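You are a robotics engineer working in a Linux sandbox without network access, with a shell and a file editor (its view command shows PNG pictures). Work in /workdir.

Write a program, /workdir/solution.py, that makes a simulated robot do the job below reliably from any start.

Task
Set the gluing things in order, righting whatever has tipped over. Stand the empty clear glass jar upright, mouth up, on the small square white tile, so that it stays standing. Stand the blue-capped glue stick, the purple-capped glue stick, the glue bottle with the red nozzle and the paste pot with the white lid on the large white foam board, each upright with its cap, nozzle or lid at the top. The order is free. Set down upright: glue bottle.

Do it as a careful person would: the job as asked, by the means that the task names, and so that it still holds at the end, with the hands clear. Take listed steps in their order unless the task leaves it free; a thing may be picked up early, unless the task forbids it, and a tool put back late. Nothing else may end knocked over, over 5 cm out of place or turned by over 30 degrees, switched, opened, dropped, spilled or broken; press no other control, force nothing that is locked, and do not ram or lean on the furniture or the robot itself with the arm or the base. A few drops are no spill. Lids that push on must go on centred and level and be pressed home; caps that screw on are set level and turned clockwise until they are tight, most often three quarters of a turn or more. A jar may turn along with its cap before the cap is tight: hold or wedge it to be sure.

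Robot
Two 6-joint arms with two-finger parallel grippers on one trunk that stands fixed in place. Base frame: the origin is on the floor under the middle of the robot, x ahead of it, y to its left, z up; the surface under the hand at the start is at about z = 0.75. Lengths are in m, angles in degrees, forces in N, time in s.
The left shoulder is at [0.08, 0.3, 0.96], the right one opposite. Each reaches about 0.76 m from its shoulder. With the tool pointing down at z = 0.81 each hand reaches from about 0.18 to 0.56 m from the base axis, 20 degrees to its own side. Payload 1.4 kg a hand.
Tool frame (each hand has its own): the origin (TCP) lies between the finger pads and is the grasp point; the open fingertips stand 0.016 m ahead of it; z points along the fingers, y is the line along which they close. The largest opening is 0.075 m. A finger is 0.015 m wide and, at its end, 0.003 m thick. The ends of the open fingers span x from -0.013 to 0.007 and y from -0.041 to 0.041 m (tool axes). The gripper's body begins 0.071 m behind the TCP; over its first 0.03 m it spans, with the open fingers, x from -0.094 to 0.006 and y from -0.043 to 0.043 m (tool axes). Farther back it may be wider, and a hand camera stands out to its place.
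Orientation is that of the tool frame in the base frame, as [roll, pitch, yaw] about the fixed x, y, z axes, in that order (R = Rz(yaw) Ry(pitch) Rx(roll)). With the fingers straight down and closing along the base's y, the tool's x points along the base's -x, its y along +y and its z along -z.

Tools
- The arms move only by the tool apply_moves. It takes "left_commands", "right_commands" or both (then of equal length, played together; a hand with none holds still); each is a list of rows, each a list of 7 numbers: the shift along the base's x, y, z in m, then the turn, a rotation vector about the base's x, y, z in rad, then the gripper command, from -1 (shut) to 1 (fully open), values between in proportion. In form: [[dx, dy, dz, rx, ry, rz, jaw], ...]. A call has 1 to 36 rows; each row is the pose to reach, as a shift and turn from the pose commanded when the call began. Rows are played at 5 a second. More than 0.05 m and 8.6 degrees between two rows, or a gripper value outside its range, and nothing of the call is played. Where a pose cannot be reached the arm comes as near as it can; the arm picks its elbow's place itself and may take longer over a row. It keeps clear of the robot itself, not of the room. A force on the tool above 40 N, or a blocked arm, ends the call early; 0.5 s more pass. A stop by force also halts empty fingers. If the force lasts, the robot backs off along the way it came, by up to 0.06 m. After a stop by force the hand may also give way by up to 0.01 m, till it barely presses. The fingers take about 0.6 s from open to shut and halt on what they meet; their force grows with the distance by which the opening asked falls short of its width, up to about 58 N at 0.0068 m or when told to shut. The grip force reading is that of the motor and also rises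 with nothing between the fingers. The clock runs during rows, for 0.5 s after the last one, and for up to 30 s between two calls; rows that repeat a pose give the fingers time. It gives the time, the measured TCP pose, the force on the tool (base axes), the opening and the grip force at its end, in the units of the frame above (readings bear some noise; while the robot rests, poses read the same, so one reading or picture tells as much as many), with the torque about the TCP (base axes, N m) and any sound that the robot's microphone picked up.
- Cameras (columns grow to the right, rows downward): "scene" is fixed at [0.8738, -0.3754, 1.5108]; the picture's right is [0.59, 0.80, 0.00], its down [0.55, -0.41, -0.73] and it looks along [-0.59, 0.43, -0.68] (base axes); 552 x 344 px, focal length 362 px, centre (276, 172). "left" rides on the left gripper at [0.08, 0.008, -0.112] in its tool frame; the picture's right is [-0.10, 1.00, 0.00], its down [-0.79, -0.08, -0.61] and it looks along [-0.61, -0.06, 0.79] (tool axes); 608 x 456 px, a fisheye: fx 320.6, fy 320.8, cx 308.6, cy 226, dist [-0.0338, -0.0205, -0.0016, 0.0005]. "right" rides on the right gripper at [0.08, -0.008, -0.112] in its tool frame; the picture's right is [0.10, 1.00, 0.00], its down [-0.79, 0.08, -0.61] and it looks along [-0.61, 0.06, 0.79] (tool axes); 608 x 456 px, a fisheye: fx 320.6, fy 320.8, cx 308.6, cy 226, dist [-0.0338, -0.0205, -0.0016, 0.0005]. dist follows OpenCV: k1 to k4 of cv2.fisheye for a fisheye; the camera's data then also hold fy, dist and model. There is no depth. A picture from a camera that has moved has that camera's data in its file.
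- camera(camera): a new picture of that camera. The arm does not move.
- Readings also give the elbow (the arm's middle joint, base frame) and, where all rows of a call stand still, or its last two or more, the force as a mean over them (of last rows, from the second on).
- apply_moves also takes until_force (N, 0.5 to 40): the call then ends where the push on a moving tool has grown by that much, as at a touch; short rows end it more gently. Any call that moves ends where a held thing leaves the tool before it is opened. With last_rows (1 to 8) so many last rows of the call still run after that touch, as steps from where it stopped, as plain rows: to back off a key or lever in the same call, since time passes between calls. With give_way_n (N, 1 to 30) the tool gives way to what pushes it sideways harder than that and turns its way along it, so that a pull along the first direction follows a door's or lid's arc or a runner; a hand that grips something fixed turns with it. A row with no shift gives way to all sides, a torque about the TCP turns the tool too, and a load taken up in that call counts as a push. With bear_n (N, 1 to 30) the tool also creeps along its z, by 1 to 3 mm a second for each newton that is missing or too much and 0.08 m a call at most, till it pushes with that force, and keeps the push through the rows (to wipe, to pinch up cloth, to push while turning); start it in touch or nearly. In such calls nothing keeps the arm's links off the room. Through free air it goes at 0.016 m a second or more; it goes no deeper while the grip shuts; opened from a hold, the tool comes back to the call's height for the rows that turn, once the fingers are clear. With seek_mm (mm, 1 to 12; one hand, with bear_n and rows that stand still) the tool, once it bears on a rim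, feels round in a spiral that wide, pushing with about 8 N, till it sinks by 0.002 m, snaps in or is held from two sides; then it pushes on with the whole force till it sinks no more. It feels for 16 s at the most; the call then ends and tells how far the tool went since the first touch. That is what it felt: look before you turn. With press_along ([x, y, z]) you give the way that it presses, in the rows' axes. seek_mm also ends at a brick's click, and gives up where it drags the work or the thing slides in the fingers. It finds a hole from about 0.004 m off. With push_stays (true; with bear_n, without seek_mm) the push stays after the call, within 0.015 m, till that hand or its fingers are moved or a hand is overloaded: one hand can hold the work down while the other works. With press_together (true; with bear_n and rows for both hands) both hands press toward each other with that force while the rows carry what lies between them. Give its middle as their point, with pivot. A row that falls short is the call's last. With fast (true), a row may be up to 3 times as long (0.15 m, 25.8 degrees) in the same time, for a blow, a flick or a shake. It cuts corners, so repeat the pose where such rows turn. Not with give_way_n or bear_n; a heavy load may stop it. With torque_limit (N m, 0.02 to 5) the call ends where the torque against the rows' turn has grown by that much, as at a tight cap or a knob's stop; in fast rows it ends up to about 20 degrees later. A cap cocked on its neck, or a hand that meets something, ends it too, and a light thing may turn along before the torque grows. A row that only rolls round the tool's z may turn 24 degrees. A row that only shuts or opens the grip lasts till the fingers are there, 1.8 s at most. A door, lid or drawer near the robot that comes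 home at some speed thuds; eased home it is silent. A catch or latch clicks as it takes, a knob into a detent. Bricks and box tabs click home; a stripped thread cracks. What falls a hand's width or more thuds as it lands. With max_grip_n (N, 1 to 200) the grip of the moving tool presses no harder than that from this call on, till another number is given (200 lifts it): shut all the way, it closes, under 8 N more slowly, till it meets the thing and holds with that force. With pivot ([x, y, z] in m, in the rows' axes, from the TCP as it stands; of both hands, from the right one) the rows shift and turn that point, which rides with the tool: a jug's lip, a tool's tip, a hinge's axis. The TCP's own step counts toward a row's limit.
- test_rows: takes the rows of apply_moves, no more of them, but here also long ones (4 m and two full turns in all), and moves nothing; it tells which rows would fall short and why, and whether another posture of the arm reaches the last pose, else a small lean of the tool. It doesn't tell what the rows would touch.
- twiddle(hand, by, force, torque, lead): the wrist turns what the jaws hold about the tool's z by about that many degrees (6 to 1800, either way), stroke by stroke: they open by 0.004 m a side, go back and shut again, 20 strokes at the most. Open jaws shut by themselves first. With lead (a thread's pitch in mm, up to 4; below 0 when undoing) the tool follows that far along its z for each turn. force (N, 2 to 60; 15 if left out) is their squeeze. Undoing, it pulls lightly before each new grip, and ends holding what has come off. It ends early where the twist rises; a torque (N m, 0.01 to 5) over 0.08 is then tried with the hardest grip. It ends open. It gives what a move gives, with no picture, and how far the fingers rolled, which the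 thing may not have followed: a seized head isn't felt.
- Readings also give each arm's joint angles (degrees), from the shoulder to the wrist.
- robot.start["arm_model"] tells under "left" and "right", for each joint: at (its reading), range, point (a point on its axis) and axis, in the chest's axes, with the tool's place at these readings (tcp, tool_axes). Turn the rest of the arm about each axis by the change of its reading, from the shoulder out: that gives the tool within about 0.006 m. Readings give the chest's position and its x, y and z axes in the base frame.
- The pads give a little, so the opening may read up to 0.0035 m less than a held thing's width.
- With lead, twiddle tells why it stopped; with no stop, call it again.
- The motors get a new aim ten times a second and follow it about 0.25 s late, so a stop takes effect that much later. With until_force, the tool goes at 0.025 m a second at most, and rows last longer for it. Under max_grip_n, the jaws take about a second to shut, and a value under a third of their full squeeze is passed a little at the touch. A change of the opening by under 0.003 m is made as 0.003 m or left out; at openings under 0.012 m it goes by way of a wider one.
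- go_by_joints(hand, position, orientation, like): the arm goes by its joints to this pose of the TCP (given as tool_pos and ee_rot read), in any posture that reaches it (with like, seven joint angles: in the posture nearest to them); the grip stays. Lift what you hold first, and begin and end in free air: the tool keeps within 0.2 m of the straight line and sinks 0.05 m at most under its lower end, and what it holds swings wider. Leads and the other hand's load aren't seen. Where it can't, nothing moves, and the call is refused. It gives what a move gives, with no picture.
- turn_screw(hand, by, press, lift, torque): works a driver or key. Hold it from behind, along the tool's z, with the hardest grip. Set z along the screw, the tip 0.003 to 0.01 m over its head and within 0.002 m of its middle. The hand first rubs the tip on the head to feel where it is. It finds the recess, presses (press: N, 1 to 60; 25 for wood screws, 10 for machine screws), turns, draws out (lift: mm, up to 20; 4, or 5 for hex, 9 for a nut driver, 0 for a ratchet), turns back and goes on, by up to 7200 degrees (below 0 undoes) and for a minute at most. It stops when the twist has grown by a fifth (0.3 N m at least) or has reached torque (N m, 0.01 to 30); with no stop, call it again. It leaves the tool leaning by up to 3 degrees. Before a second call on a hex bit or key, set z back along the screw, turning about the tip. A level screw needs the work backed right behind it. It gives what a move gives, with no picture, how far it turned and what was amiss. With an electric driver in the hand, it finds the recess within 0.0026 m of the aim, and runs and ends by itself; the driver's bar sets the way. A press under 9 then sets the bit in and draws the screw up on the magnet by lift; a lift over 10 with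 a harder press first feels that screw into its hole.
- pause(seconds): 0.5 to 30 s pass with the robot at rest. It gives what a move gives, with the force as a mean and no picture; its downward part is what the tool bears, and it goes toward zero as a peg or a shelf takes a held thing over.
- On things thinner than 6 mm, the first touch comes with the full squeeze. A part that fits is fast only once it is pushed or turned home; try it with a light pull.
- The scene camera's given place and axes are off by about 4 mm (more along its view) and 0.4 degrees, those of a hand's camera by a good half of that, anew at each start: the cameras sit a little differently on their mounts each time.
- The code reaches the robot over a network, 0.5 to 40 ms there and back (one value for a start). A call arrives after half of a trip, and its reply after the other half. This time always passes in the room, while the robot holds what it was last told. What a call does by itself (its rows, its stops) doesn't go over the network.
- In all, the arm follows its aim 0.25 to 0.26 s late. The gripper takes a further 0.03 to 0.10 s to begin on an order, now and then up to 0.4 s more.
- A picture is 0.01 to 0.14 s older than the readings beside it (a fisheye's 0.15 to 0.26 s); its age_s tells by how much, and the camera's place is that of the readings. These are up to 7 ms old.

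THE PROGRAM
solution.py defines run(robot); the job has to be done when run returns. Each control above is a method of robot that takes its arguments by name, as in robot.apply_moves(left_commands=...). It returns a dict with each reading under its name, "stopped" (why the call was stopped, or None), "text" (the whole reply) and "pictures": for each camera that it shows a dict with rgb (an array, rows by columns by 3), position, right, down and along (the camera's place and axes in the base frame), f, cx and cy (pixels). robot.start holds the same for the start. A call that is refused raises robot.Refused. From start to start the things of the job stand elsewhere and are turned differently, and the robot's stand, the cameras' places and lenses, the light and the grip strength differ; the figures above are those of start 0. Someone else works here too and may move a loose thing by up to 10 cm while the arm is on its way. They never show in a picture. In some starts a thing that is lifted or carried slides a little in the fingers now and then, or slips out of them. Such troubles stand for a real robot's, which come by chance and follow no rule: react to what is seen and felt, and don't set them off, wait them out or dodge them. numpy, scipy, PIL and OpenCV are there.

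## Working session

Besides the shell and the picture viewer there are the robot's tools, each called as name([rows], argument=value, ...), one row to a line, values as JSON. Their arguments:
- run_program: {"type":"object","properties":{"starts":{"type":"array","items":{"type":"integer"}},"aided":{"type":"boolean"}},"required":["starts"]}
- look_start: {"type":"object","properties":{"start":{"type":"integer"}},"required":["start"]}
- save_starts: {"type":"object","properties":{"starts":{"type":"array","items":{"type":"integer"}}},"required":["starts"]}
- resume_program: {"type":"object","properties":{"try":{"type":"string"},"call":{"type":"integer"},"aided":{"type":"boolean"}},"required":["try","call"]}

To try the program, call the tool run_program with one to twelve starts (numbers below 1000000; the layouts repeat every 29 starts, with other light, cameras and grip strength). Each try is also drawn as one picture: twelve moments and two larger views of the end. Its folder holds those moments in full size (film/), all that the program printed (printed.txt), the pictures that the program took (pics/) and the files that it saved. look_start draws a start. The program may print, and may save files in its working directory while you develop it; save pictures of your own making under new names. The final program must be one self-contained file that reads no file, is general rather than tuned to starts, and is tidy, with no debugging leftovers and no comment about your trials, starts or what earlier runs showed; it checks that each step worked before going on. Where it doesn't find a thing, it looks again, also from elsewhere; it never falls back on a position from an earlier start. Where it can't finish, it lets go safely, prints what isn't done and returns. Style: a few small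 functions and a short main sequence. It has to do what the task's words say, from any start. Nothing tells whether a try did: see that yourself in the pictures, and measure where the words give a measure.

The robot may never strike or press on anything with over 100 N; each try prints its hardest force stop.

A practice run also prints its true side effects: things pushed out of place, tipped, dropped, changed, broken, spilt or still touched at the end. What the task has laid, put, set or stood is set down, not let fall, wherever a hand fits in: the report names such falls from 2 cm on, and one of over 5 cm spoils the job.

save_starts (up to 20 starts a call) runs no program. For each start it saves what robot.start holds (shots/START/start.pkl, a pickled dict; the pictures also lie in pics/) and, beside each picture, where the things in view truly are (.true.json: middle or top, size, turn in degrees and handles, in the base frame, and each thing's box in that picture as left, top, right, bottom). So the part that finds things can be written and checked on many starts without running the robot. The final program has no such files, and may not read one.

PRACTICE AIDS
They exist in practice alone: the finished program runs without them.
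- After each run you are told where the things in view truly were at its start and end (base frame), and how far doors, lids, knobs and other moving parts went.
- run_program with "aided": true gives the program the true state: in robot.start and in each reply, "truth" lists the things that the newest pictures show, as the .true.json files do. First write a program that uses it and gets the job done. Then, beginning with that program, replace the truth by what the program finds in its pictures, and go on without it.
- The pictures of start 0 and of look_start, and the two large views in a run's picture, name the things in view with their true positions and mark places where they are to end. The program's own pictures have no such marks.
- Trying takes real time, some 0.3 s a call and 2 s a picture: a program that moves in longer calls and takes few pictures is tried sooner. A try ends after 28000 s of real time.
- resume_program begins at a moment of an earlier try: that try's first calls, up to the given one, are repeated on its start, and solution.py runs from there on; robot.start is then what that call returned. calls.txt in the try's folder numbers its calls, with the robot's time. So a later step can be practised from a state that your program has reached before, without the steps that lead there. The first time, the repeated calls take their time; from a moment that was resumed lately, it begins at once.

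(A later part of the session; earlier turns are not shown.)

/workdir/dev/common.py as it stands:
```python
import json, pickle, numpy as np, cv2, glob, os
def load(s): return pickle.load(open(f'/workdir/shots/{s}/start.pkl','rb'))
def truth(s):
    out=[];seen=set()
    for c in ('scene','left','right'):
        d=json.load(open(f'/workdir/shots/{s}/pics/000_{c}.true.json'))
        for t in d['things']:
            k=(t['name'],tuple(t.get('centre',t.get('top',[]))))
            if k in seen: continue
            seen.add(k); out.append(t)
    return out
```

View /workdir/view/sheet0.png

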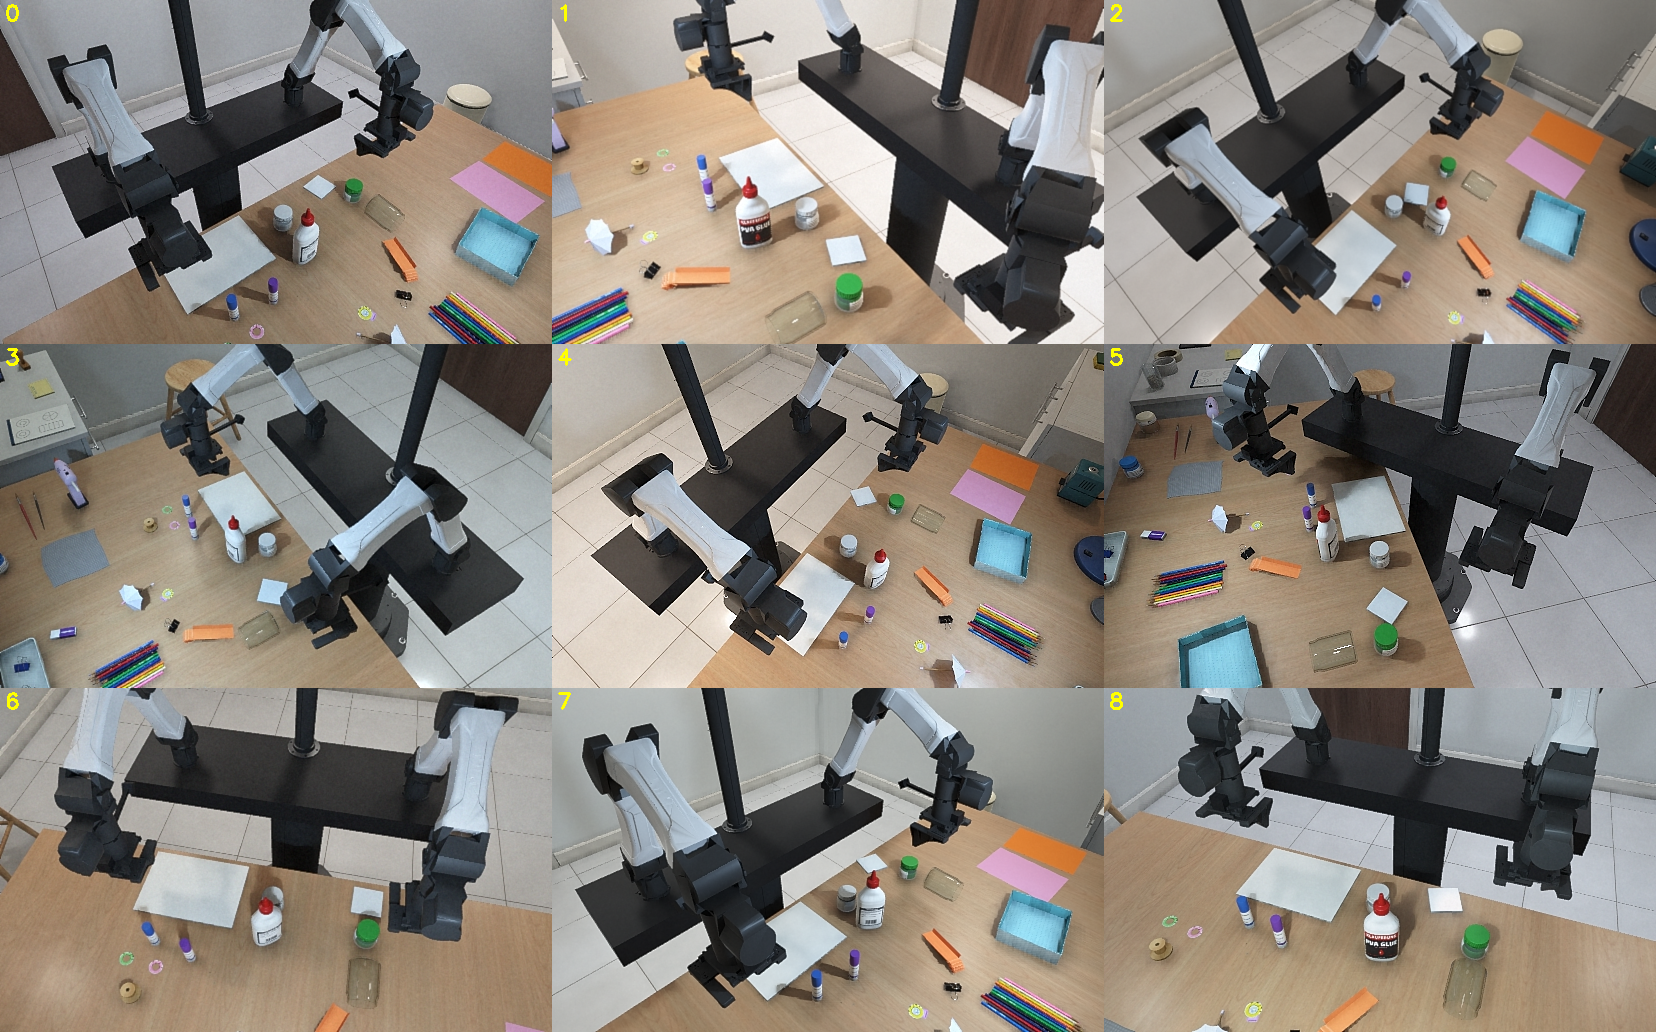

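View /workdir/view/sheet1.png

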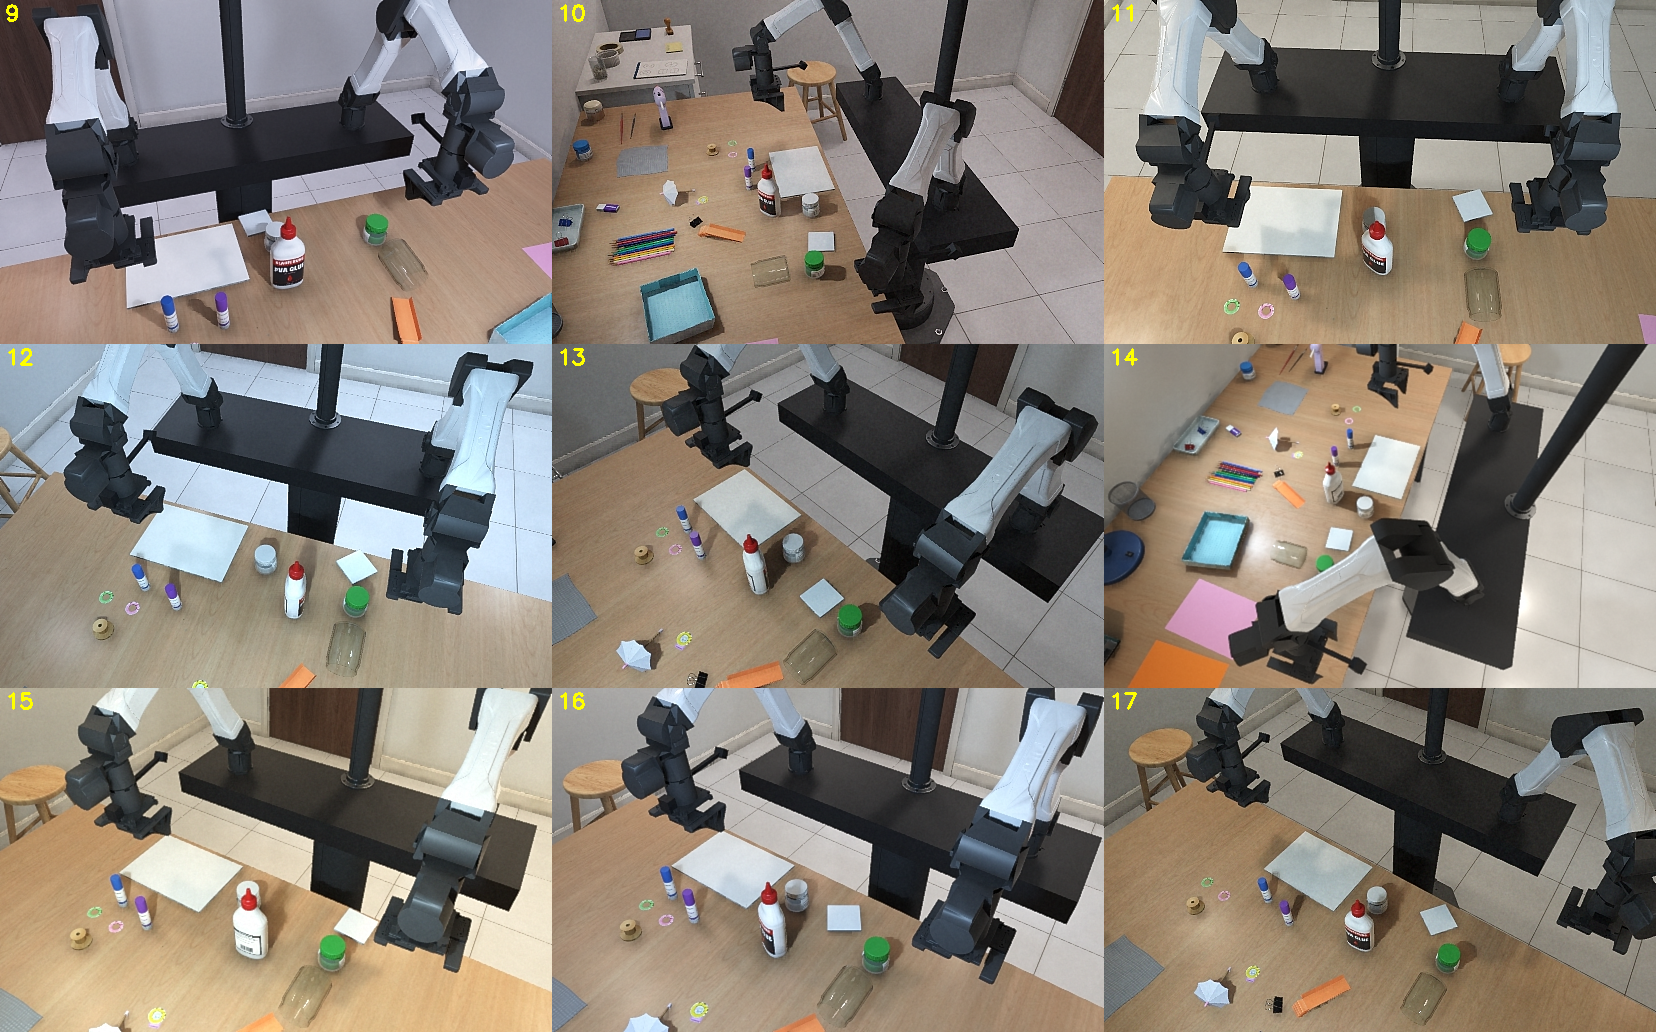

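View /workdir/view/sheet2.png

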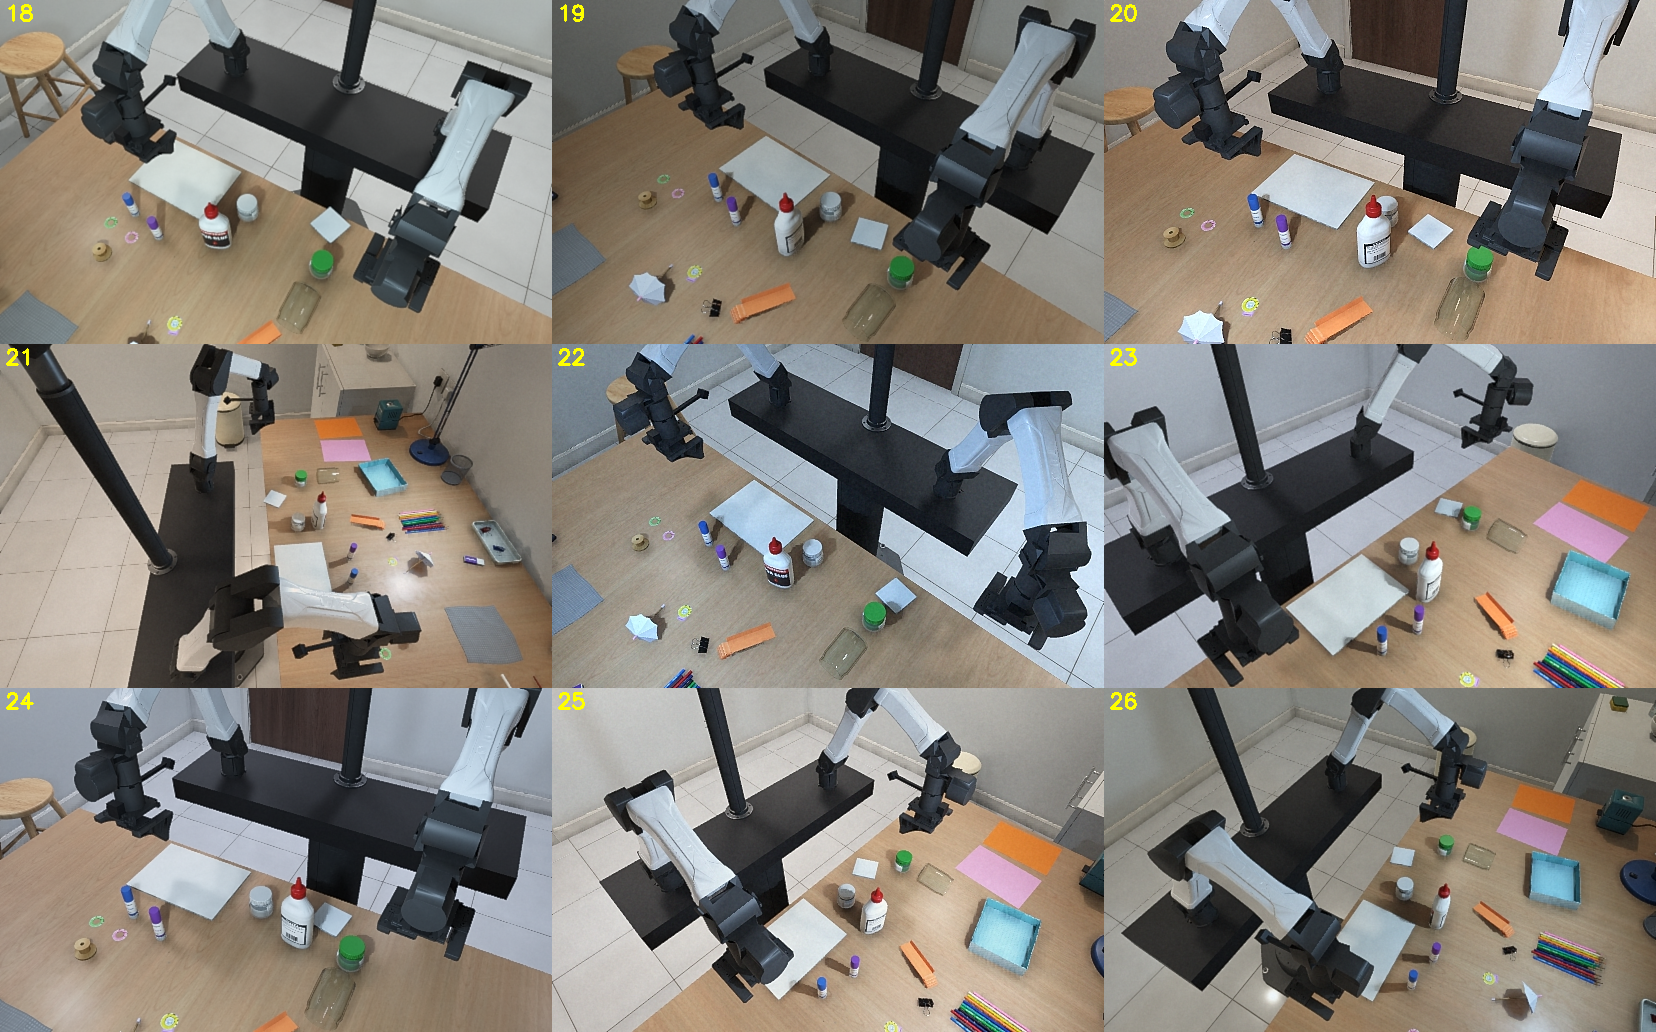

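```bash
cd /workdir/dev; python3 -c "
from common import *
allt={}
for s in range(40):
    T=truth(s)
    pp=[t for t in T if t['name']=='paste pot'][0]
    if pp['yaw']!=-90: continue
    o=np.array(pp['centre'])-np.array([0.39,0.004,0.775])
    for t in T:
        if 'centre' not in t: continue
        if t['name'] in ('drip tile','white glue bottle'): continue
        c=np.round(np.array(t['centre'])-o,2)
        allt.setdefault((t['name'],tuple(c)),t)
for k,t in sorted(allt.items()):
    if k[1][0]<0.9 and abs(k[1][1])<0.7: print(k[0],[float(x) for x in k[1]],t.get('size'),t.get('yaw'),t.get('tilt'),t.get('foot_top_z'))
"
```

```text
blue glue stick knob [0.53, -0.24, 0.76] None None None None
foam base board [0.38, -0.2, 0.75] [0.24, 0.17, 0.005] -90.0 0 [0.75, 0.755]
glue stick [0.53, -0.24, 0.79] [0.02, 0.02, 0.058] -90.0 0 [0.762, 0.82]
glue stick [0.55, -0.15, 0.79] [0.02, 0.02, 0.058] -90.0 0 [0.762, 0.82]
glue stick cap [0.53, -0.24, 0.82] [0.021, 0.021, 0.023] -90.0 0 [0.81, 0.833]
glue stick cap [0.55, -0.15, 0.82] [0.021, 0.021, 0.023] -90.0 0 [0.81, 0.833]
paint pot [0.43, 0.22, 0.78] [0.052, 0.052, 0.05] -90.0 0 [0.75, 0.8]
paint pot lid [0.43, 0.22, 0.8] [0.048, 0.047, 0.012] -90.0 0 [0.791, 0.803]
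paper swim ring [0.58, -0.46, 0.75] None None None None
paper swim ring [0.58, -0.45, 0.75] None None None None
paper swim ring [0.58, -0.44, 0.75] None None None None
paper swim ring [0.58, -0.43, 0.75] None None None None
paper swim ring [0.58, -0.42, 0.75] None None None None
paper swim ring [0.58, -0.41, 0.75] None None None None
paper swim ring [0.58, -0.4, 0.75] None None None None
paper swim ring [0.58, -0.38, 0.75] None None None None
paper swim ring [0.58, -0.37, 0.75] None None None None
paper swim ring [0.58, -0.36, 0.75] None None None None
paper swim ring [0.58, -0.35, 0.75] None None None None
paper swim ring [0.58, -0.34, 0.75] None None None None
paper swim ring [0.58, -0.33, 0.75] None None None None
paper swim ring [0.58, -0.31, 0.75] None None None None
paper swim ring [0.58, -0.3, 0.75] None None None None
paper swim ring [0.58, -0.29, 0.75] None None None None
paper swim ring [0.58, -0.28, 0.75] None None None None
paper swim ring [0.58, -0.27, 0.75] None None None None
paper swim ring [0.58, -0.26, 0.75] None None None None
paper swim ring [0.58, -0.24, 0.75] None None None None
paper swim ring [0.58, -0.23, 0.75] None None None None
paper swim ring [0.58, -0.22, 0.75] None None None None
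paper swim ring [0.58, -0.21, 0.75] None None None None
paper swim ring [0.58, -0.2, 0.75] None None None None
paste pot [0.39, 0.0, 0.78] [0.052, 0.052, 0.05] -90.0 0 [0.75, 0.8]
paste pot lid [0.39, 0.0, 0.8] [0.048, 0.047, 0.012] -90.0 0 [0.791, 0.803]
purple glue stick knob [0.55, -0.15, 0.76] None None None None
rinsing jar [0.54, 0.22, 0.78] [0.066, 0.066, 0.088] -89.0 91 [0.749, 0.816]
rinsing jar [0.54, 0.23, 0.78] [0.066, 0.066, 0.088] -89.0 91 [0.749, 0.816]
wooden parasol stand [0.65, -0.42, 0.76] [0.042, 0.042, 0.026] -90.0 0 [0.75, 0.776]
wooden parasol stand [0.65, -0.4, 0.76] [0.042, 0.042, 0.026] -90.0 0 [0.75, 0.776]
wooden parasol stand [0.65, -0.39, 0.76] [0.042, 0.042, 0.026] -90.0 0 [0.75, 0.776]
wooden parasol stand [0.65, -0.38, 0.76] [0.042, 0.042, 0.026] -90.0 0 [0.75, 0.776]
wooden parasol stand [0.65, -0.37, 0.76] [0.042, 0.042, 0.026] -90.0 0 [0.75, 0.776]
wooden parasol stand [0.65, -0.36, 0.76] [0.042, 0.042, 0.026] -90.0 0 [0.75, 0.776]
wooden parasol stand [0.65, -0.24, 0.76] [0.042, 0.042, 0.026] -90.0 0 [0.75, 0.776]
wooden parasol stand [0.65, -0.23, 0.76] [0.042, 0.042, 0.026] -90.0 0 [0.75, 0.776]
```

```bash
cd /workdir/dev; python3 -c "
from common import *
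ims=[]
for s in [1,5,6,8,9,11,12,13,15,16,20,24]:
    im=load(s)['pictures']['scene']['rgb'][:,:,::-1].copy()
    d=json.load(open(f'/workdir/shots/{s}/pics/000_scene.true.json'))
    b=[t for t in d['things'] if t['name']=='rinsing jar'][0]['box']
    cx,cy=(b[0]+b[2])//2,(b[1]+b[3])//2
    im=cv2.copyMakeBorder(im,60,60,60,60,0)
    c=cv2.resize(im[cy+10:cy+110,cx+10:cx+110],None,fx=4,fy=4,interpolation=cv2.INTER_CUBIC)
    cv2.putText(c,str(s),(5,20),0,0.7,(0,255,255),2); ims.append(c)
cv2.imwrite('../view/jars.png',np.vstack([np.hstack(ims[i*4:i*4+4]) for i in range(3)]))
ims=[]
for s,c in [(3,'left'),(9,'left'),(15,'left'),(5,'right'),(9,'right'),(27,'right')]:
    ims.append(load(s)['pictures'][c]['rgb'][:,:,::-1].copy())
cv2.imwrite('../view/hands.png',np.vstack([np.hstack(ims[i*3:i*3+3]) for i in range(2)]))
"
```

```text
(no output)
```

View /workdir/view/jars.png

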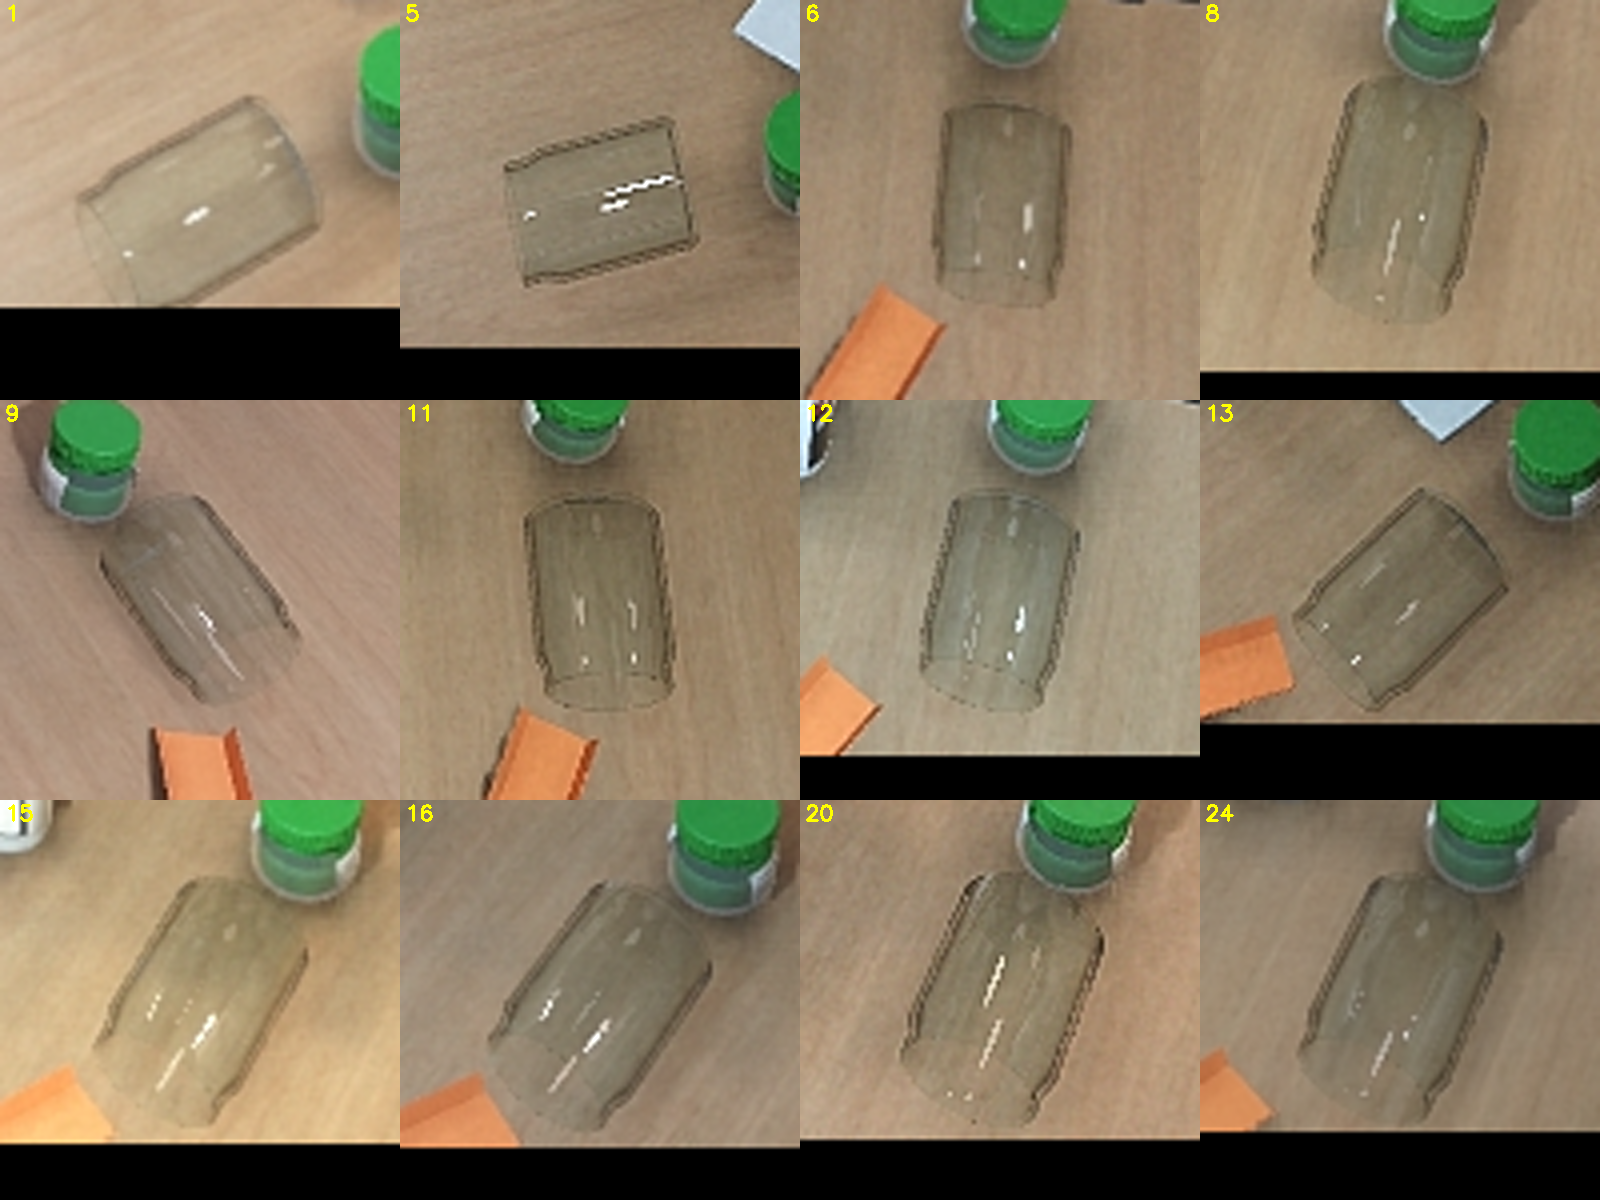

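View /workdir/view/hands.png

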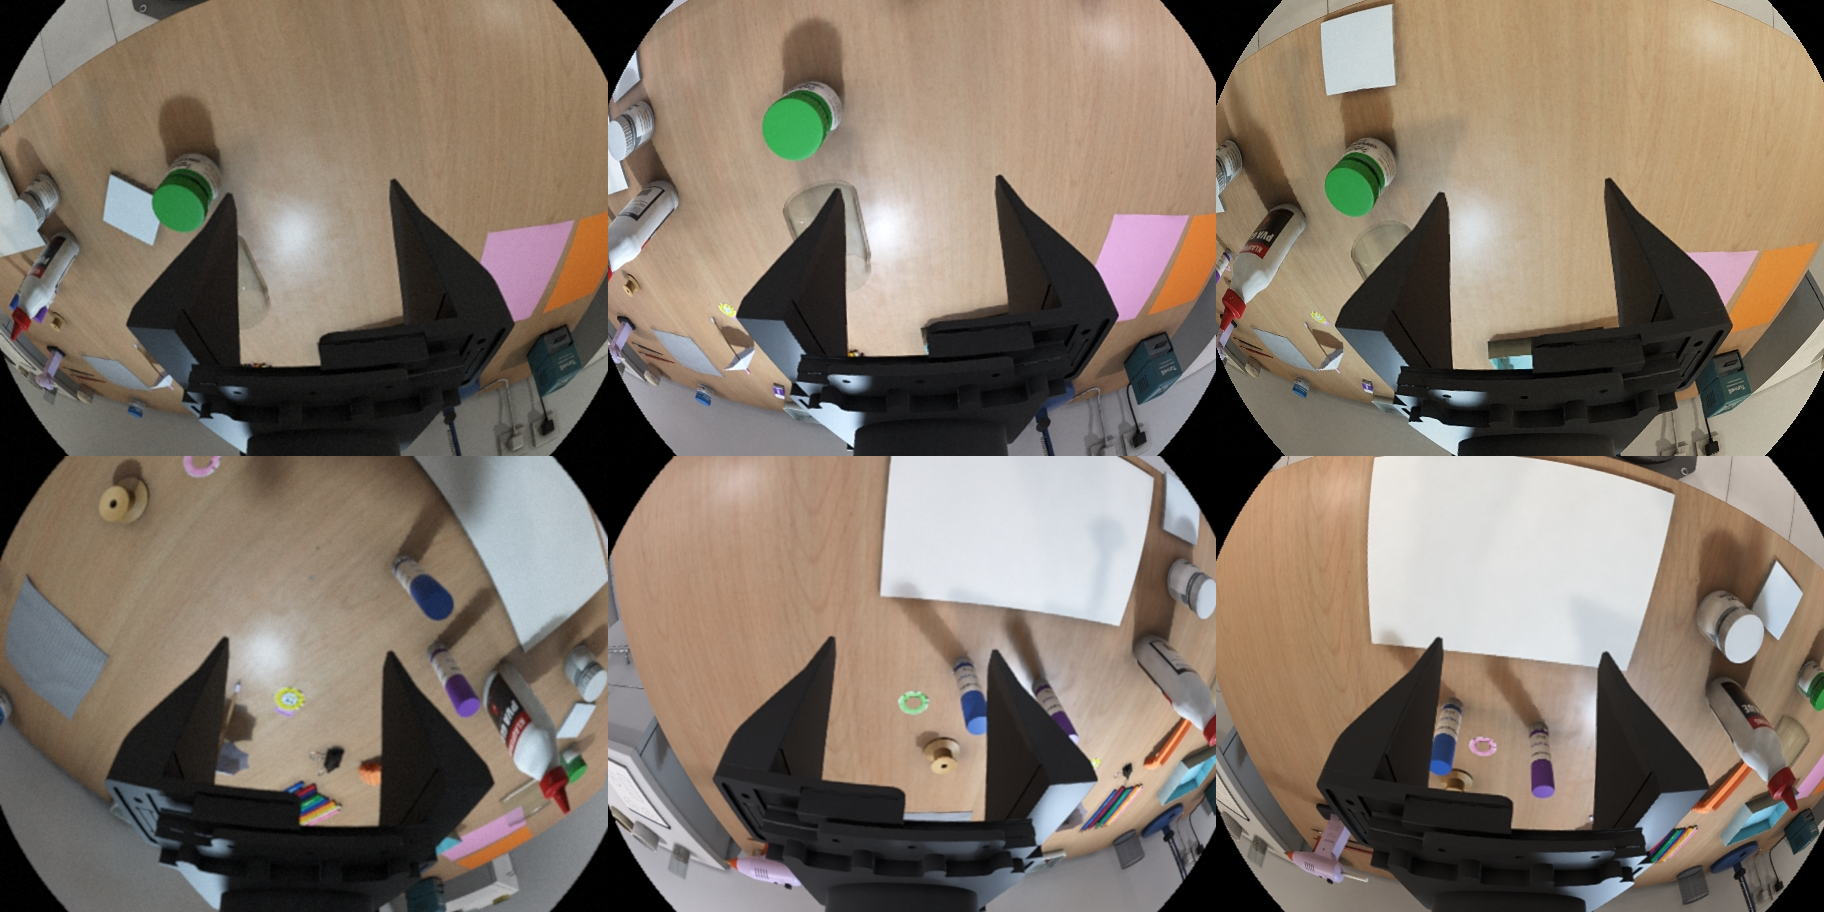

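```bash
cd /workdir/dev; cat > kin.py <<'E'
import numpy as np
from scipy.spatial.transform import Rotation as Rot
class Arm:
    def __init__(s, start, side):
        m=start['arm_model'][side]; k=[0,1,3,4,5,6]
        o=np.array(start['chest position'])
        s.q0=np.radians(np.array(m['at'])[k]); s.lim=np.radians(np.array(m['range'])[k])
        s.pt=np.array(m['point'])[k]+o; s.ax=np.array(m['axis'])[k]; s.ax/=np.linalg.norm(s.ax,axis=1)[:,None]
        s.tcp=np.array(m['tcp'])+o; s.R0=Rot.from_matrix(np.array(m['tool_axes']).T).as_matrix()
    def fk(s,q):
        R=np.eye(3);t=np.zeros(3);P=[];A=[]
        for i in range(6):
            P.append(R@s.pt[i]+t);A.append(R@s.ax[i])
            Ri=Rot.from_rotvec(s.ax[i]*(q[i]-s.q0[i])).as_matrix()
            t=t+R@(s.pt[i]-Ri@s.pt[i]);R=R@Ri
        return R@s.tcp+t,R@s.R0,np.array(P),np.array(A)
    def ik(s,p,R,q=None,it=60):
        q=s.q0.copy() if q is None else q.copy()
        for _ in range(it):
            pp,RR,P,A=s.fk(q)
            e=np.r_[p-pp,0.2*Rot.from_matrix(R@RR.T).as_rotvec()]
            if np.linalg.norm(e)<3e-4: return q,True
            J=np.vstack([np.cross(A,pp-P).T,0.2*A.T])
            dq=J.T@np.linalg.solve(J@J.T+1e-4*np.eye(6),e)
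            q=np.clip(q+dq*min(1,0.4/np.abs(dq).max()),s.lim[:,0],s.lim[:,1])
        return q,False
def tool(psi,p):
    return Rot.from_euler('z',psi,degrees=True).as_matrix()@Rot.from_euler('y',-p,degrees=True).as_matrix()@np.diag([-1.,1,-1])
E
python3 -c "
from common import *; from kin import *
a=Arm(load(0),'left')
for z in (0.783,0.82,0.90):
  for psi in (0,45,90):
    print('z',z,'psi',psi)
    for p in (-60,-45,-30,-15,0,15,30,45,60,75):
        ok=[r for r in np.arange(0.1,0.8,0.01) if a.ik(np.array([0.06+r,0.3,z]),tool(psi,p))[1]]
        print('   p',p,(round(min(ok),2),round(max(ok),2)) if ok else None)
" | sed 's/np.float64//g' | paste - - - - - - - - - - -
cat > ../solution.py <<'E'
import time, numpy as np
def run(robot):
    t=time.time()
    r=robot.apply_moves(left_commands=[[0,0,0.04,0,0,0,1],[0,0,0.08,0,0,0,1]])
    print(time.time()-t, r.keys(), r['pictures'].keys()); print(r['text'])
    t=time.time()
    r=robot.pause(seconds=1.0)
    print(time.time()-t, r.keys(), r['pictures'].keys()); print(r['text'])
    t=time.time()
    r=robot.camera(camera='left')
    print(time.time()-t, r.keys(), r['pictures'].keys()); print(r['text'])
    t=time.time()
    r=robot.test_rows(left_commands=[[0.3,0,0,0,0,0,1]])
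    print(time.time()-t, r.keys(), r['pictures'].keys()); print(r['text'])
    t=time.time()
    r=robot.go_by_joints(hand='right',position=[0.35,-0.3,1.0],orientation=[180,0,150])
    print(time.time()-t, r.keys(), r['pictures'].keys()); print(r['text'])
    r=robot.apply_moves(right_commands=[[0,0,0.0,0,0,0,-1]]*3)
    print(r['text'])
    r=robot.camera(camera='right')
    print(r.get('truth'))
    print([k for k in dir(robot) if not k.startswith('_')])
E
```

```text
z 0.783 psi 0	   p -60 ((0.1), (0.2))	   p -45 ((0.1), (0.27))	   p -30 ((0.1), (0.35))	   p -15 ((0.1), (0.42))	   p 0 ((0.1), (0.48))	   p 15 ((0.1), (0.55))	   p 30 ((0.17), (0.61))	   p 45 ((0.25), (0.67))	   p 60 ((0.29), (0.72))	   p 75 ((0.44), (0.75))
z 0.783 psi 45	   p -60 ((0.1), (0.24))	   p -45 ((0.1), (0.32))	   p -30 ((0.1), (0.39))	   p -15 ((0.1), (0.45))	   p 0 ((0.1), (0.5))	   p 15 ((0.1), (0.54))	   p 30 ((0.13), (0.59))	   p 45 ((0.15), (0.63))	   p 60 ((0.14), (0.66))	   p 75 ((0.19), (0.69))
z 0.783 psi 90	   p -60 ((0.1), (0.45))	   p -45 ((0.1), (0.49))	   p -30 ((0.1), (0.51))	   p -15 ((0.1), (0.52))	   p 0 ((0.1), (0.53))	   p 15 ((0.1), (0.53))	   p 30 ((0.1), (0.52))	   p 45 ((0.23), (0.51))	   p 60 ((0.46), (0.47))	   p 75 None
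z 0.82 psi 0	   p -60 ((0.1), (0.18))	   p -45 ((0.1), (0.25))	   p -30 ((0.1), (0.33))	   p -15 ((0.1), (0.41))	   p 0 ((0.1), (0.48))	   p 15 ((0.1), (0.54))	   p 30 ((0.1), (0.61))	   p 45 ((0.22), (0.67))	   p 60 ((0.29), (0.72))	   p 75 ((0.4), (0.75))
z 0.82 psi 45	   p -60 ((0.1), (0.23))	   p -45 ((0.1), (0.3))	   p -30 ((0.1), (0.38))	   p -15 ((0.1), (0.44))	   p 0 ((0.1), (0.49))	   p 15 ((0.1), (0.54))	   p 30 ((0.1), (0.58))	   p 45 ((0.1), (0.62))	   p 60 ((0.14), (0.66))	   p 75 ((0.19), (0.69))
z 0.82 psi 90	   p -60 ((0.1), (0.44))	   p -45 ((0.1), (0.49))	   p -30 ((0.1), (0.5))	   p -15 ((0.1), (0.51))	   p 0 ((0.1), (0.52))	   p 15 ((0.1), (0.52))	   p 30 ((0.1), (0.52))	   p 45 ((0.23), (0.5))	   p 60 ((0.46), (0.46))	   p 75 None
z 0.9 psi 0	   p -60 ((0.1), (0.11))	   p -45 ((0.1), (0.18))	   p -30 ((0.1), (0.26))	   p -15 ((0.1), (0.36))	   p 0 ((0.1), (0.45))	   p 15 ((0.1), (0.52))	   p 30 ((0.1), (0.58))	   p 45 ((0.11), (0.65))	   p 60 ((0.18), (0.71))	   p 75 ((0.32), (0.75))
z 0.9 psi 45	   p -60 ((0.1), (0.15))	   p -45 ((0.1), (0.23))	   p -30 ((0.1), (0.32))	   p -15 ((0.1), (0.4))	   p 0 ((0.1), (0.46))	   p 15 ((0.1), (0.51))	   p 30 ((0.1), (0.56))	   p 45 ((0.1), (0.61))	   p 60 ((0.14), (0.65))	   p 75 ((0.19), (0.69))
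z 0.9 psi 90	   p -60 ((0.1), (0.4))	   p -45 ((0.1), (0.46))	   p -30 ((0.1), (0.48))	   p -15 ((0.1), (0.49))	   p 0 ((0.1), (0.49))	   p 15 ((0.1), (0.49))	   p 30 ((0.1), (0.48))	   p 45 ((0.23), (0.46))	   p 60 None	   p 75 None
```

run_program(starts=[0], aided=true)

```text
start 0: the program ran to its end; ended at 5 s after 7 calls; force stops 0; side effects: none; picture: runs/003_start0/film.png
truly, at the start (base frame, m): rinsing jar middle [0.541, 0.225, 0.782], turned -89.0 degrees; drip tile middle [0.345, 0.175, 0.753], turned -171.0 degrees; white glue bottle middle [0.5, -0.013, 0.837], turned -85.0 degrees; foam base board top [0.38, -0.196, 0.755], turned -90.0 degrees; glue stick middle [0.53, -0.236, 0.791], turned -90.0 degrees; glue stick middle [0.55, -0.146, 0.791], turned -90.0 degrees; paste pot middle [0.39, 0.004, 0.775], turned -90.0 degrees; paint pot lid middle [0.43, 0.224, 0.797], turned -90.0 degrees; paint pot middle [0.43, 0.224, 0.775], turned -90.0 degrees; glue stick cap middle [0.53, -0.236, 0.822], turned -90.0 degrees; foam base board middle [0.38, -0.196, 0.752], turned -90.0 degrees; blue glue stick knob middle [0.53, -0.236, 0.756], turned to -0.0 degrees (shut 0.0, open 720.0); glue stick cap middle [0.55, -0.146, 0.822], turned -90.0 degrees; paper swim ring middle [0.58, -0.285, 0.75], its own corners [[0.569, -0.274, 0.75], [0.569, -0.296, 0.75], [0.591, -0.296, 0.75], [0.591, -0.274, 0.75]], 100% lying open; paper swim ring middle [0.585, -0.215, 0.75], its own corners [[0.574, -0.204, 0.75], [0.574, -0.226, 0.75], [0.596, -0.226, 0.75], [0.596, -0.204, 0.75]], 100% lying open; wooden parasol stand middle [0.65, -0.245, 0.763], turned -90.0 degrees
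truly, at the end (base frame, m): rinsing jar middle [0.541, 0.225, 0.782], turned -89.0 degrees; drip tile middle [0.345, 0.175, 0.753], turned -171.0 degrees; white glue bottle middle [0.5, -0.013, 0.837], turned -85.0 degrees; foam base board top [0.38, -0.196, 0.755], turned -90.0 degrees; glue stick middle [0.53, -0.236, 0.791], turned -90.0 degrees; glue stick middle [0.55, -0.146, 0.791], turned -90.0 degrees; paste pot middle [0.39, 0.004, 0.775], turned -90.0 degrees; paint pot lid middle [0.43, 0.224, 0.797], turned -90.0 degrees; paint pot middle [0.43, 0.224, 0.775], turned -90.0 degrees; glue stick cap middle [0.53, -0.236, 0.822], turned -90.0 degrees; foam base board middle [0.38, -0.196, 0.752], turned -90.0 degrees; glue stick cap middle [0.55, -0.146, 0.822], turned -90.0 degrees; blue glue stick knob middle [0.53, -0.236, 0.756], turned to -0.0 degrees (shut 0.0, open 720.0); paste pot lid middle [0.39, 0.004, 0.797], turned -90.0 degrees; paper swim ring middle [0.58, -0.285, 0.75], its own corners [[0.569, -0.274, 0.75], [0.569, -0.296, 0.75], [0.591, -0.296, 0.75], [0.591, -0.274, 0.75]], 100% lying open; purple glue stick knob middle [0.55, -0.146, 0.756], turned to -0.0 degrees (shut 0.0, open 720.0)
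truly, parts that move: blue glue stick knob turns from 0 (shut) to 720 (open) degrees: -0 at the start, -0 to -0 on the way, -0 at the end; purple glue stick knob turns from 0 (shut) to 720 (open) degrees: -0 at the start, -0 to -0 on the way, -0 at the end
 0.066, 0.088], 'yaw': -89.0, 'tilt': 91, 'foot_top_z': [0.749, 0.816]}, {'name': 'drip tile', 'centre': [0.345, 0.175, 0.753], 'size': [0.07, 0.07, 0.006], 'yaw': -171.0, 'tilt': 0, 'foot_top_z': [0.75, 0.756]}, {'name': 'white glue bottle', 'centre': [0.5, -0.013, 0.837], 'size': [0.066, 0.042, 0.175], 'yaw': -85.0, 'tilt': 0, 'foot_top_z': [0.75, 0.925]}, {'name': 'foam base board', 'top': [0.38, -0.196, 0.755], 'size': [0.23, 0.16], 'yaw': -90.0}, {'name': 'glue stick', 'centre': [0.53, -0.236, 0.791], 'size': [0.02, 0.02, 0.058], 'yaw': -90.0, 'tilt': 0, 'foot_top_z': [0.762, 0.82]}, {'name': 'glue stick', 'centre': [0.55, -0.146, 0.791], 'size': [0.02, 0.02, 0.058], 'yaw': -90.0, 'tilt': 0, 'foot_top_z': [0.762, 0.82]}, {'name': 'paste pot', 'centre': [0.39, 0.004, 0.775], 'size': [0.052, 0.052, 0.05], 'yaw': -90.0, 'tilt': 0, 'foot_top_z': [0.75, 0.8]}, {'name': 'paint pot lid', 'centre': [0.43, 0.224, 0.797], 'size': [0.048, 0.047, 0.012], 'yaw': -90.0, 'tilt': 0, 'foot_top_z': [0.791, 0.803]}, {'name': 'paint pot', 'centre': [0.43, 0.224, 0.775], 'size': [0.052, 0.052, 0.05], 'yaw': -90.0, 'tilt': 0, 'foot_top_z': [0.75, 0.8]}, {'name': 'glue stick cap', 'centre': [0.53, -0.236, 0.822], 'size': [0.021, 0.021, 0.023], 'yaw': -90.0, 'tilt': 0, 'foot_top_z': [0.81, 0.833]}, {'name': 'foam base board', 'centre': [0.38, -0.196, 0.752], 'size': [0.24, 0.17, 0.005], 'yaw': -90.0, 'tilt': 0, 'foot_top_z': [0.75, 0.755]}, {'name': 'glue stick cap', 'centre': [0.55, -0.146, 0.822], 'size': [0.021, 0.021, 0.023], 'yaw':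 -90.0, 'tilt': 0, 'foot_top_z': [0.81, 0.833]}, {'name': 'blue glue stick knob', 'centre': [0.53, -0.236, 0.756], 'handles': [[0.53, -0.236, 0.756]], 'moves': 'turns', 'axis': [0.0, 0.0, 1.0], 'pivot': [0.53, -0.236, 0.75], 'now': -0.0, 'shut_open': [0.0, 720.0]}, {'name': 'paste pot lid', 'centre': [0.39, 0.004, 0.797], 'size': [0.048, 0.047, 0.012], 'yaw': -90.0, 'tilt': 0, 'foot_top_z': [0.791, 0.803]}, {'name': 'paper swim ring', 'centre': [0.58, -0.285, 0.75], 'corners': [[0.594, -0.279, 0.75], [0.574, -0.27, 0.75], [0.566, -0.291, 0.75], [0.58, -0.301, 0.75]], 'top_z': 0.75, 'own_corners': [[0.569, -0.274, 0.75], [0.569, -0.296, 0.75], [0.591, -0.296, 0.75], [0.591, -0.274, 0.75]], 'lies_open': 1.0}, {'name': 'purple glue stick knob', 'centre': [0.55, -0.146, 0.756], 'handles': [[0.55, -0.146, 0.756]], 'moves': 'turns', 'axis': [0.0, 0.0, 1.0], 'pivot': [0.55, -0.146, 0.75], 'now': -0.0, 'shut_open': [0.0, 720.0]}]
['Refused', 'start']
```

```bash
cd /workdir/runs/003_start0; ls -R . | head -60; cat calls.txt; cut -c1-600 printed.txt | head -120
```

```text
.:
calls.txt
film
film.png
pics
printed.txt
solution.py

./film:
00_0s.png
01_0s.png
02_0s.png
03_5s.png
04_5s.png
05_5s.png
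06_5s.png
07_5s.png
08_5s.png
09_5s.png
10_5s.png
11_5s.png

./pics:
000_left.json
000_left.png
000_right.json
000_right.png
000_scene.json
000_scene.png
003_left.json
003_left.png
008_right.json
008_right.png
1 0.9 s apply_moves
2 2.4 s pause
3 2.5 s camera
4 2.5 s test_rows
5 3.3 s go_by_joints
6 5.0 s apply_moves
7 5.0 s camera
0.49845051765441895 dict_keys(['stopped', 'text', 'time', 'left_tool_pos', 'left_ee_rot', 'left_wrist_force', 'left_ft_torque', 'left_opening', 'left_grip_force', 'left_joint angles', 'left_elbow', 'right_tool_pos', 'right_ee_rot', 'right_wrist_force', 'right_ft_torque', 'right_opening', 'right_grip_force', 'right_joint angles', 'right_elbow', "left joints allow a turn about the tool's z of", 'chest position', 'chest axes', 'truth', 'pictures']) dict_keys([])
time: 0.9
left_tool_pos: [0.3961, 0.2979, 0.9597]
left_ee_rot: [-179.6, -0.7, 179.5]
left_wrist_force: [-3.6, 0.4, -3.6]
left_ft_torque: [0.02, -0.04, -0.02]
left_opening: 0.075
left_grip_force: 0.1
left_joint angles: [0.2, 24.8, 0.0, 78.9, 77.0, 89.6, -0.3]
left_elbow: [0.191, 0.2989, 1.2002]
right_tool_pos: [0.3978, -0.3003, 0.8848]
right_ee_rot: [179.6, 0.2, -179.8]
right_wrist_force: [-0.5, -0.3, -0.5]
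right_ft_torque: [0.01, 0.0, 0.01]
right_opening: 0.075
right_grip_force: 0.1
right_joint angles: [-0.2, 26.7, 0.0, 93.3, 59.8, 89.6, -0.4]
right_elbow: [0.199, -0.2999, 1.1959]
left joints allow a turn about the tool's z of: [120.0, -120.0]
chest position: [-0.0001, -0.0001, 0.96]
chest axes: [[1.0, 0.0, 0.0], [0.0, 1.0, 0.0], [0.0, 0.0, 1.0]]
0.5819475650787354 dict_keys(['stopped', 'text', 'time', 'left_tool_pos', 'left_ee_rot', 'left_wrist_force', 'left_mean force', 'left_ft_torque', 'left_opening', 'left_grip_force', 'left_joint angles', 'left_elbow', 'right_tool_pos', 'right_ee_rot', 'right_wrist_force', 'right_mean force', 'right_ft_torque', 'right_opening', 'right_grip_force', 'right_joint angles', 'right_elbow', 'chest position', 'chest axes', 'truth', 'pictures']) dict_keys([])
time: 2.4
left_tool_pos: [0.3961, 0.2979, 0.9599]
left_ee_rot: [-179.6, -0.7, 179.5]
left_wrist_force: [-0.8, 0.2, -2.3]
left_mean force: [-0.95, -0.3, -2.34]
left_ft_torque: [0.02, -0.03, -0.01]
left_opening: 0.075
left_grip_force: 0.0
left_joint angles: [0.2, 24.8, 0.0, 78.9, 77.0, 89.6, -0.3]
left_elbow: [0.191, 0.2989, 1.2002]
right_tool_pos: [0.3978, -0.3003, 0.8848]
right_ee_rot: [179.6, 0.2, -179.8]
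right_wrist_force: [0.0, 0.1, 0.4]
right_mean force: [0.15, 0.03, 0.11]
right_ft_torque: [0.0, -0.01, -0.01]
right_opening: 0.075
right_grip_force: 0.1
right_joint angles: [-0.2, 26.7, 0.0, 93.3, 59.8, 89.6, -0.4]
right_elbow: [0.199, -0.2999, 1.1959]
chest position: [-0.0001, -0.0001, 0.96]
chest axes: [[1.0, 0.0, 0.0], [0.0, 1.0, 0.0], [0.0, 0.0, 1.0]]
0.7193865776062012 dict_keys(['stopped', 'text', 'taken', 'truth', 'pictures']) dict_keys(['left'])
taken
0.09567904472351074 dict_keys(['stopped', 'text', 'left hand would fall short', 'truth', 'pictures']) dict_keys([])
left hand would fall short: row 1 (row 1: joint 4 at its end (1 is at the shoulder); short by 0.233 m and 0.0 degrees; no clear posture reaches the last pose from here)
0.41723108291625977 dict_keys(['stopped', 'text', 'time', 'left_tool_pos', 'left_ee_rot', 'left_wrist_force', 'left_ft_torque', 'left_opening', 'left_grip_force', 'left_joint angles', 'left_elbow', 'right_tool_pos', 'right_ee_rot', 'right_wrist_force', 'right_ft_torque', 'right_opening', 'right_grip_force', 'right_joint angles', 'right_elbow', 'chest position', 'chest axes', 'truth', 'pictures']) dict_keys([])
time: 3.3
left_tool_pos: [0.3961, 0.2977, 0.96]
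left_ee_rot: [-179.6, -0.7, 179.5]
left_wrist_force: [-0.5, 0.7, -2.3]
left_ft_torque: [0.0, -0.02, 0.03]
left_opening: 0.075
left_grip_force: 0.1
left_joint angles: [0.2, 24.8, 0.0, 78.9, 77.0, 89.6, -0.3]
left_elbow: [0.191, 0.2989, 1.2002]
right_tool_pos: [0.35, -0.2988, 1.0011]
right_ee_rot: [179.6, 0.4, 150.8]
right_wrist_force: [-2.2, 0.2, 0.2]
right_ft_torque: [-0.04, -0.05, 0.09]
right_opening: 0.075
right_grip_force: 0.1
right_joint angles: [-3.7, 12.2, 0.0, 86.2, 81.1, 89.8, 25.6]
right_elbow: [0.1358, -0.305, 1.2179]
chest position: [-0.0001, -0.0001, 0.96]
chest axes: [[1.0, 0.0, 0.0], [0.0, 1.0, 0.0], [0.0, 0.0, 1.0]]
time: 5.0
left_tool_pos: [0.3962, 0.298, 0.9601]
left_ee_rot: [-179.6, -0.7, 179.5]
left_wrist_force: [-0.3, -0.4, -2.3]
left_mean force: [-0.81, -0.68, -1.91]
left_ft_torque: [-0.02, -0.01, 0.0]
left_opening: 0.075
left_grip_force: 0.0
left_joint angles: [0.2, 24.8, 0.0, 78.9, 77.0, 89.6, -0.3]
left_elbow: [0.1912, 0.2999, 1.2]
right_tool_pos: [0.3495, -0.299, 1.0006]
right_ee_rot: [179.8, 0.2, 150.3]
right_wrist_force: [1.4, 0.6, 0.1]
right_mean force: [0.1, 0.54, 0.41]
right_ft_torque: [0.05, 0.02, 0.06]
right_opening: 0.0
right_grip_force: 44.4
right_joint angles: [-3.7, 12.3, 0.0, 86.2, 81.3, 89.9, 26.0]
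right_elbow: [0.1358, -0.305, 1.2179]
right joints allow a turn about the tool's z of: [90.0, -150.0]
chest position: [-0.0001, -0.0001, 0.96]
chest axes: [[1.0, 0.0, 0.0], [0.0, 1.0, 0.0], [0.0, 0.0, 1.0]]
[{'name': 'rinsing jar', 'centre': [0.541, 0.225, 0.782], 'size': [0.066, 0.066, 0.088], 'yaw': -89.0, 'tilt': 91, 'foot_top_z': [0.749, 0.816]}, {'name': 'drip tile', 'centre': [0.345, 0.175, 0.753], 'size': [0.07, 0.07, 0.006], 'yaw': -171.0, 'tilt': 0, 'foot_top_z': [0.75, 0.756]}, {'name': 'white glue bottle', 'centre': [0.5, -0.013, 0.837], 'size': [0.066, 0.042, 0.175], 'yaw': -85.0, 'tilt': 0, 'foot_top_z': [0.75, 0.925]}, {'name': 'foam base board', 'top': [0.38, -0.196, 0.755], 'size': [0.23, 0.16], 'yaw': -90.0}, {'name': 'glue stick', 'centre': [0.53, -0.236, 0.791], 'size': [0.02, 
['Refused', 'start']
```

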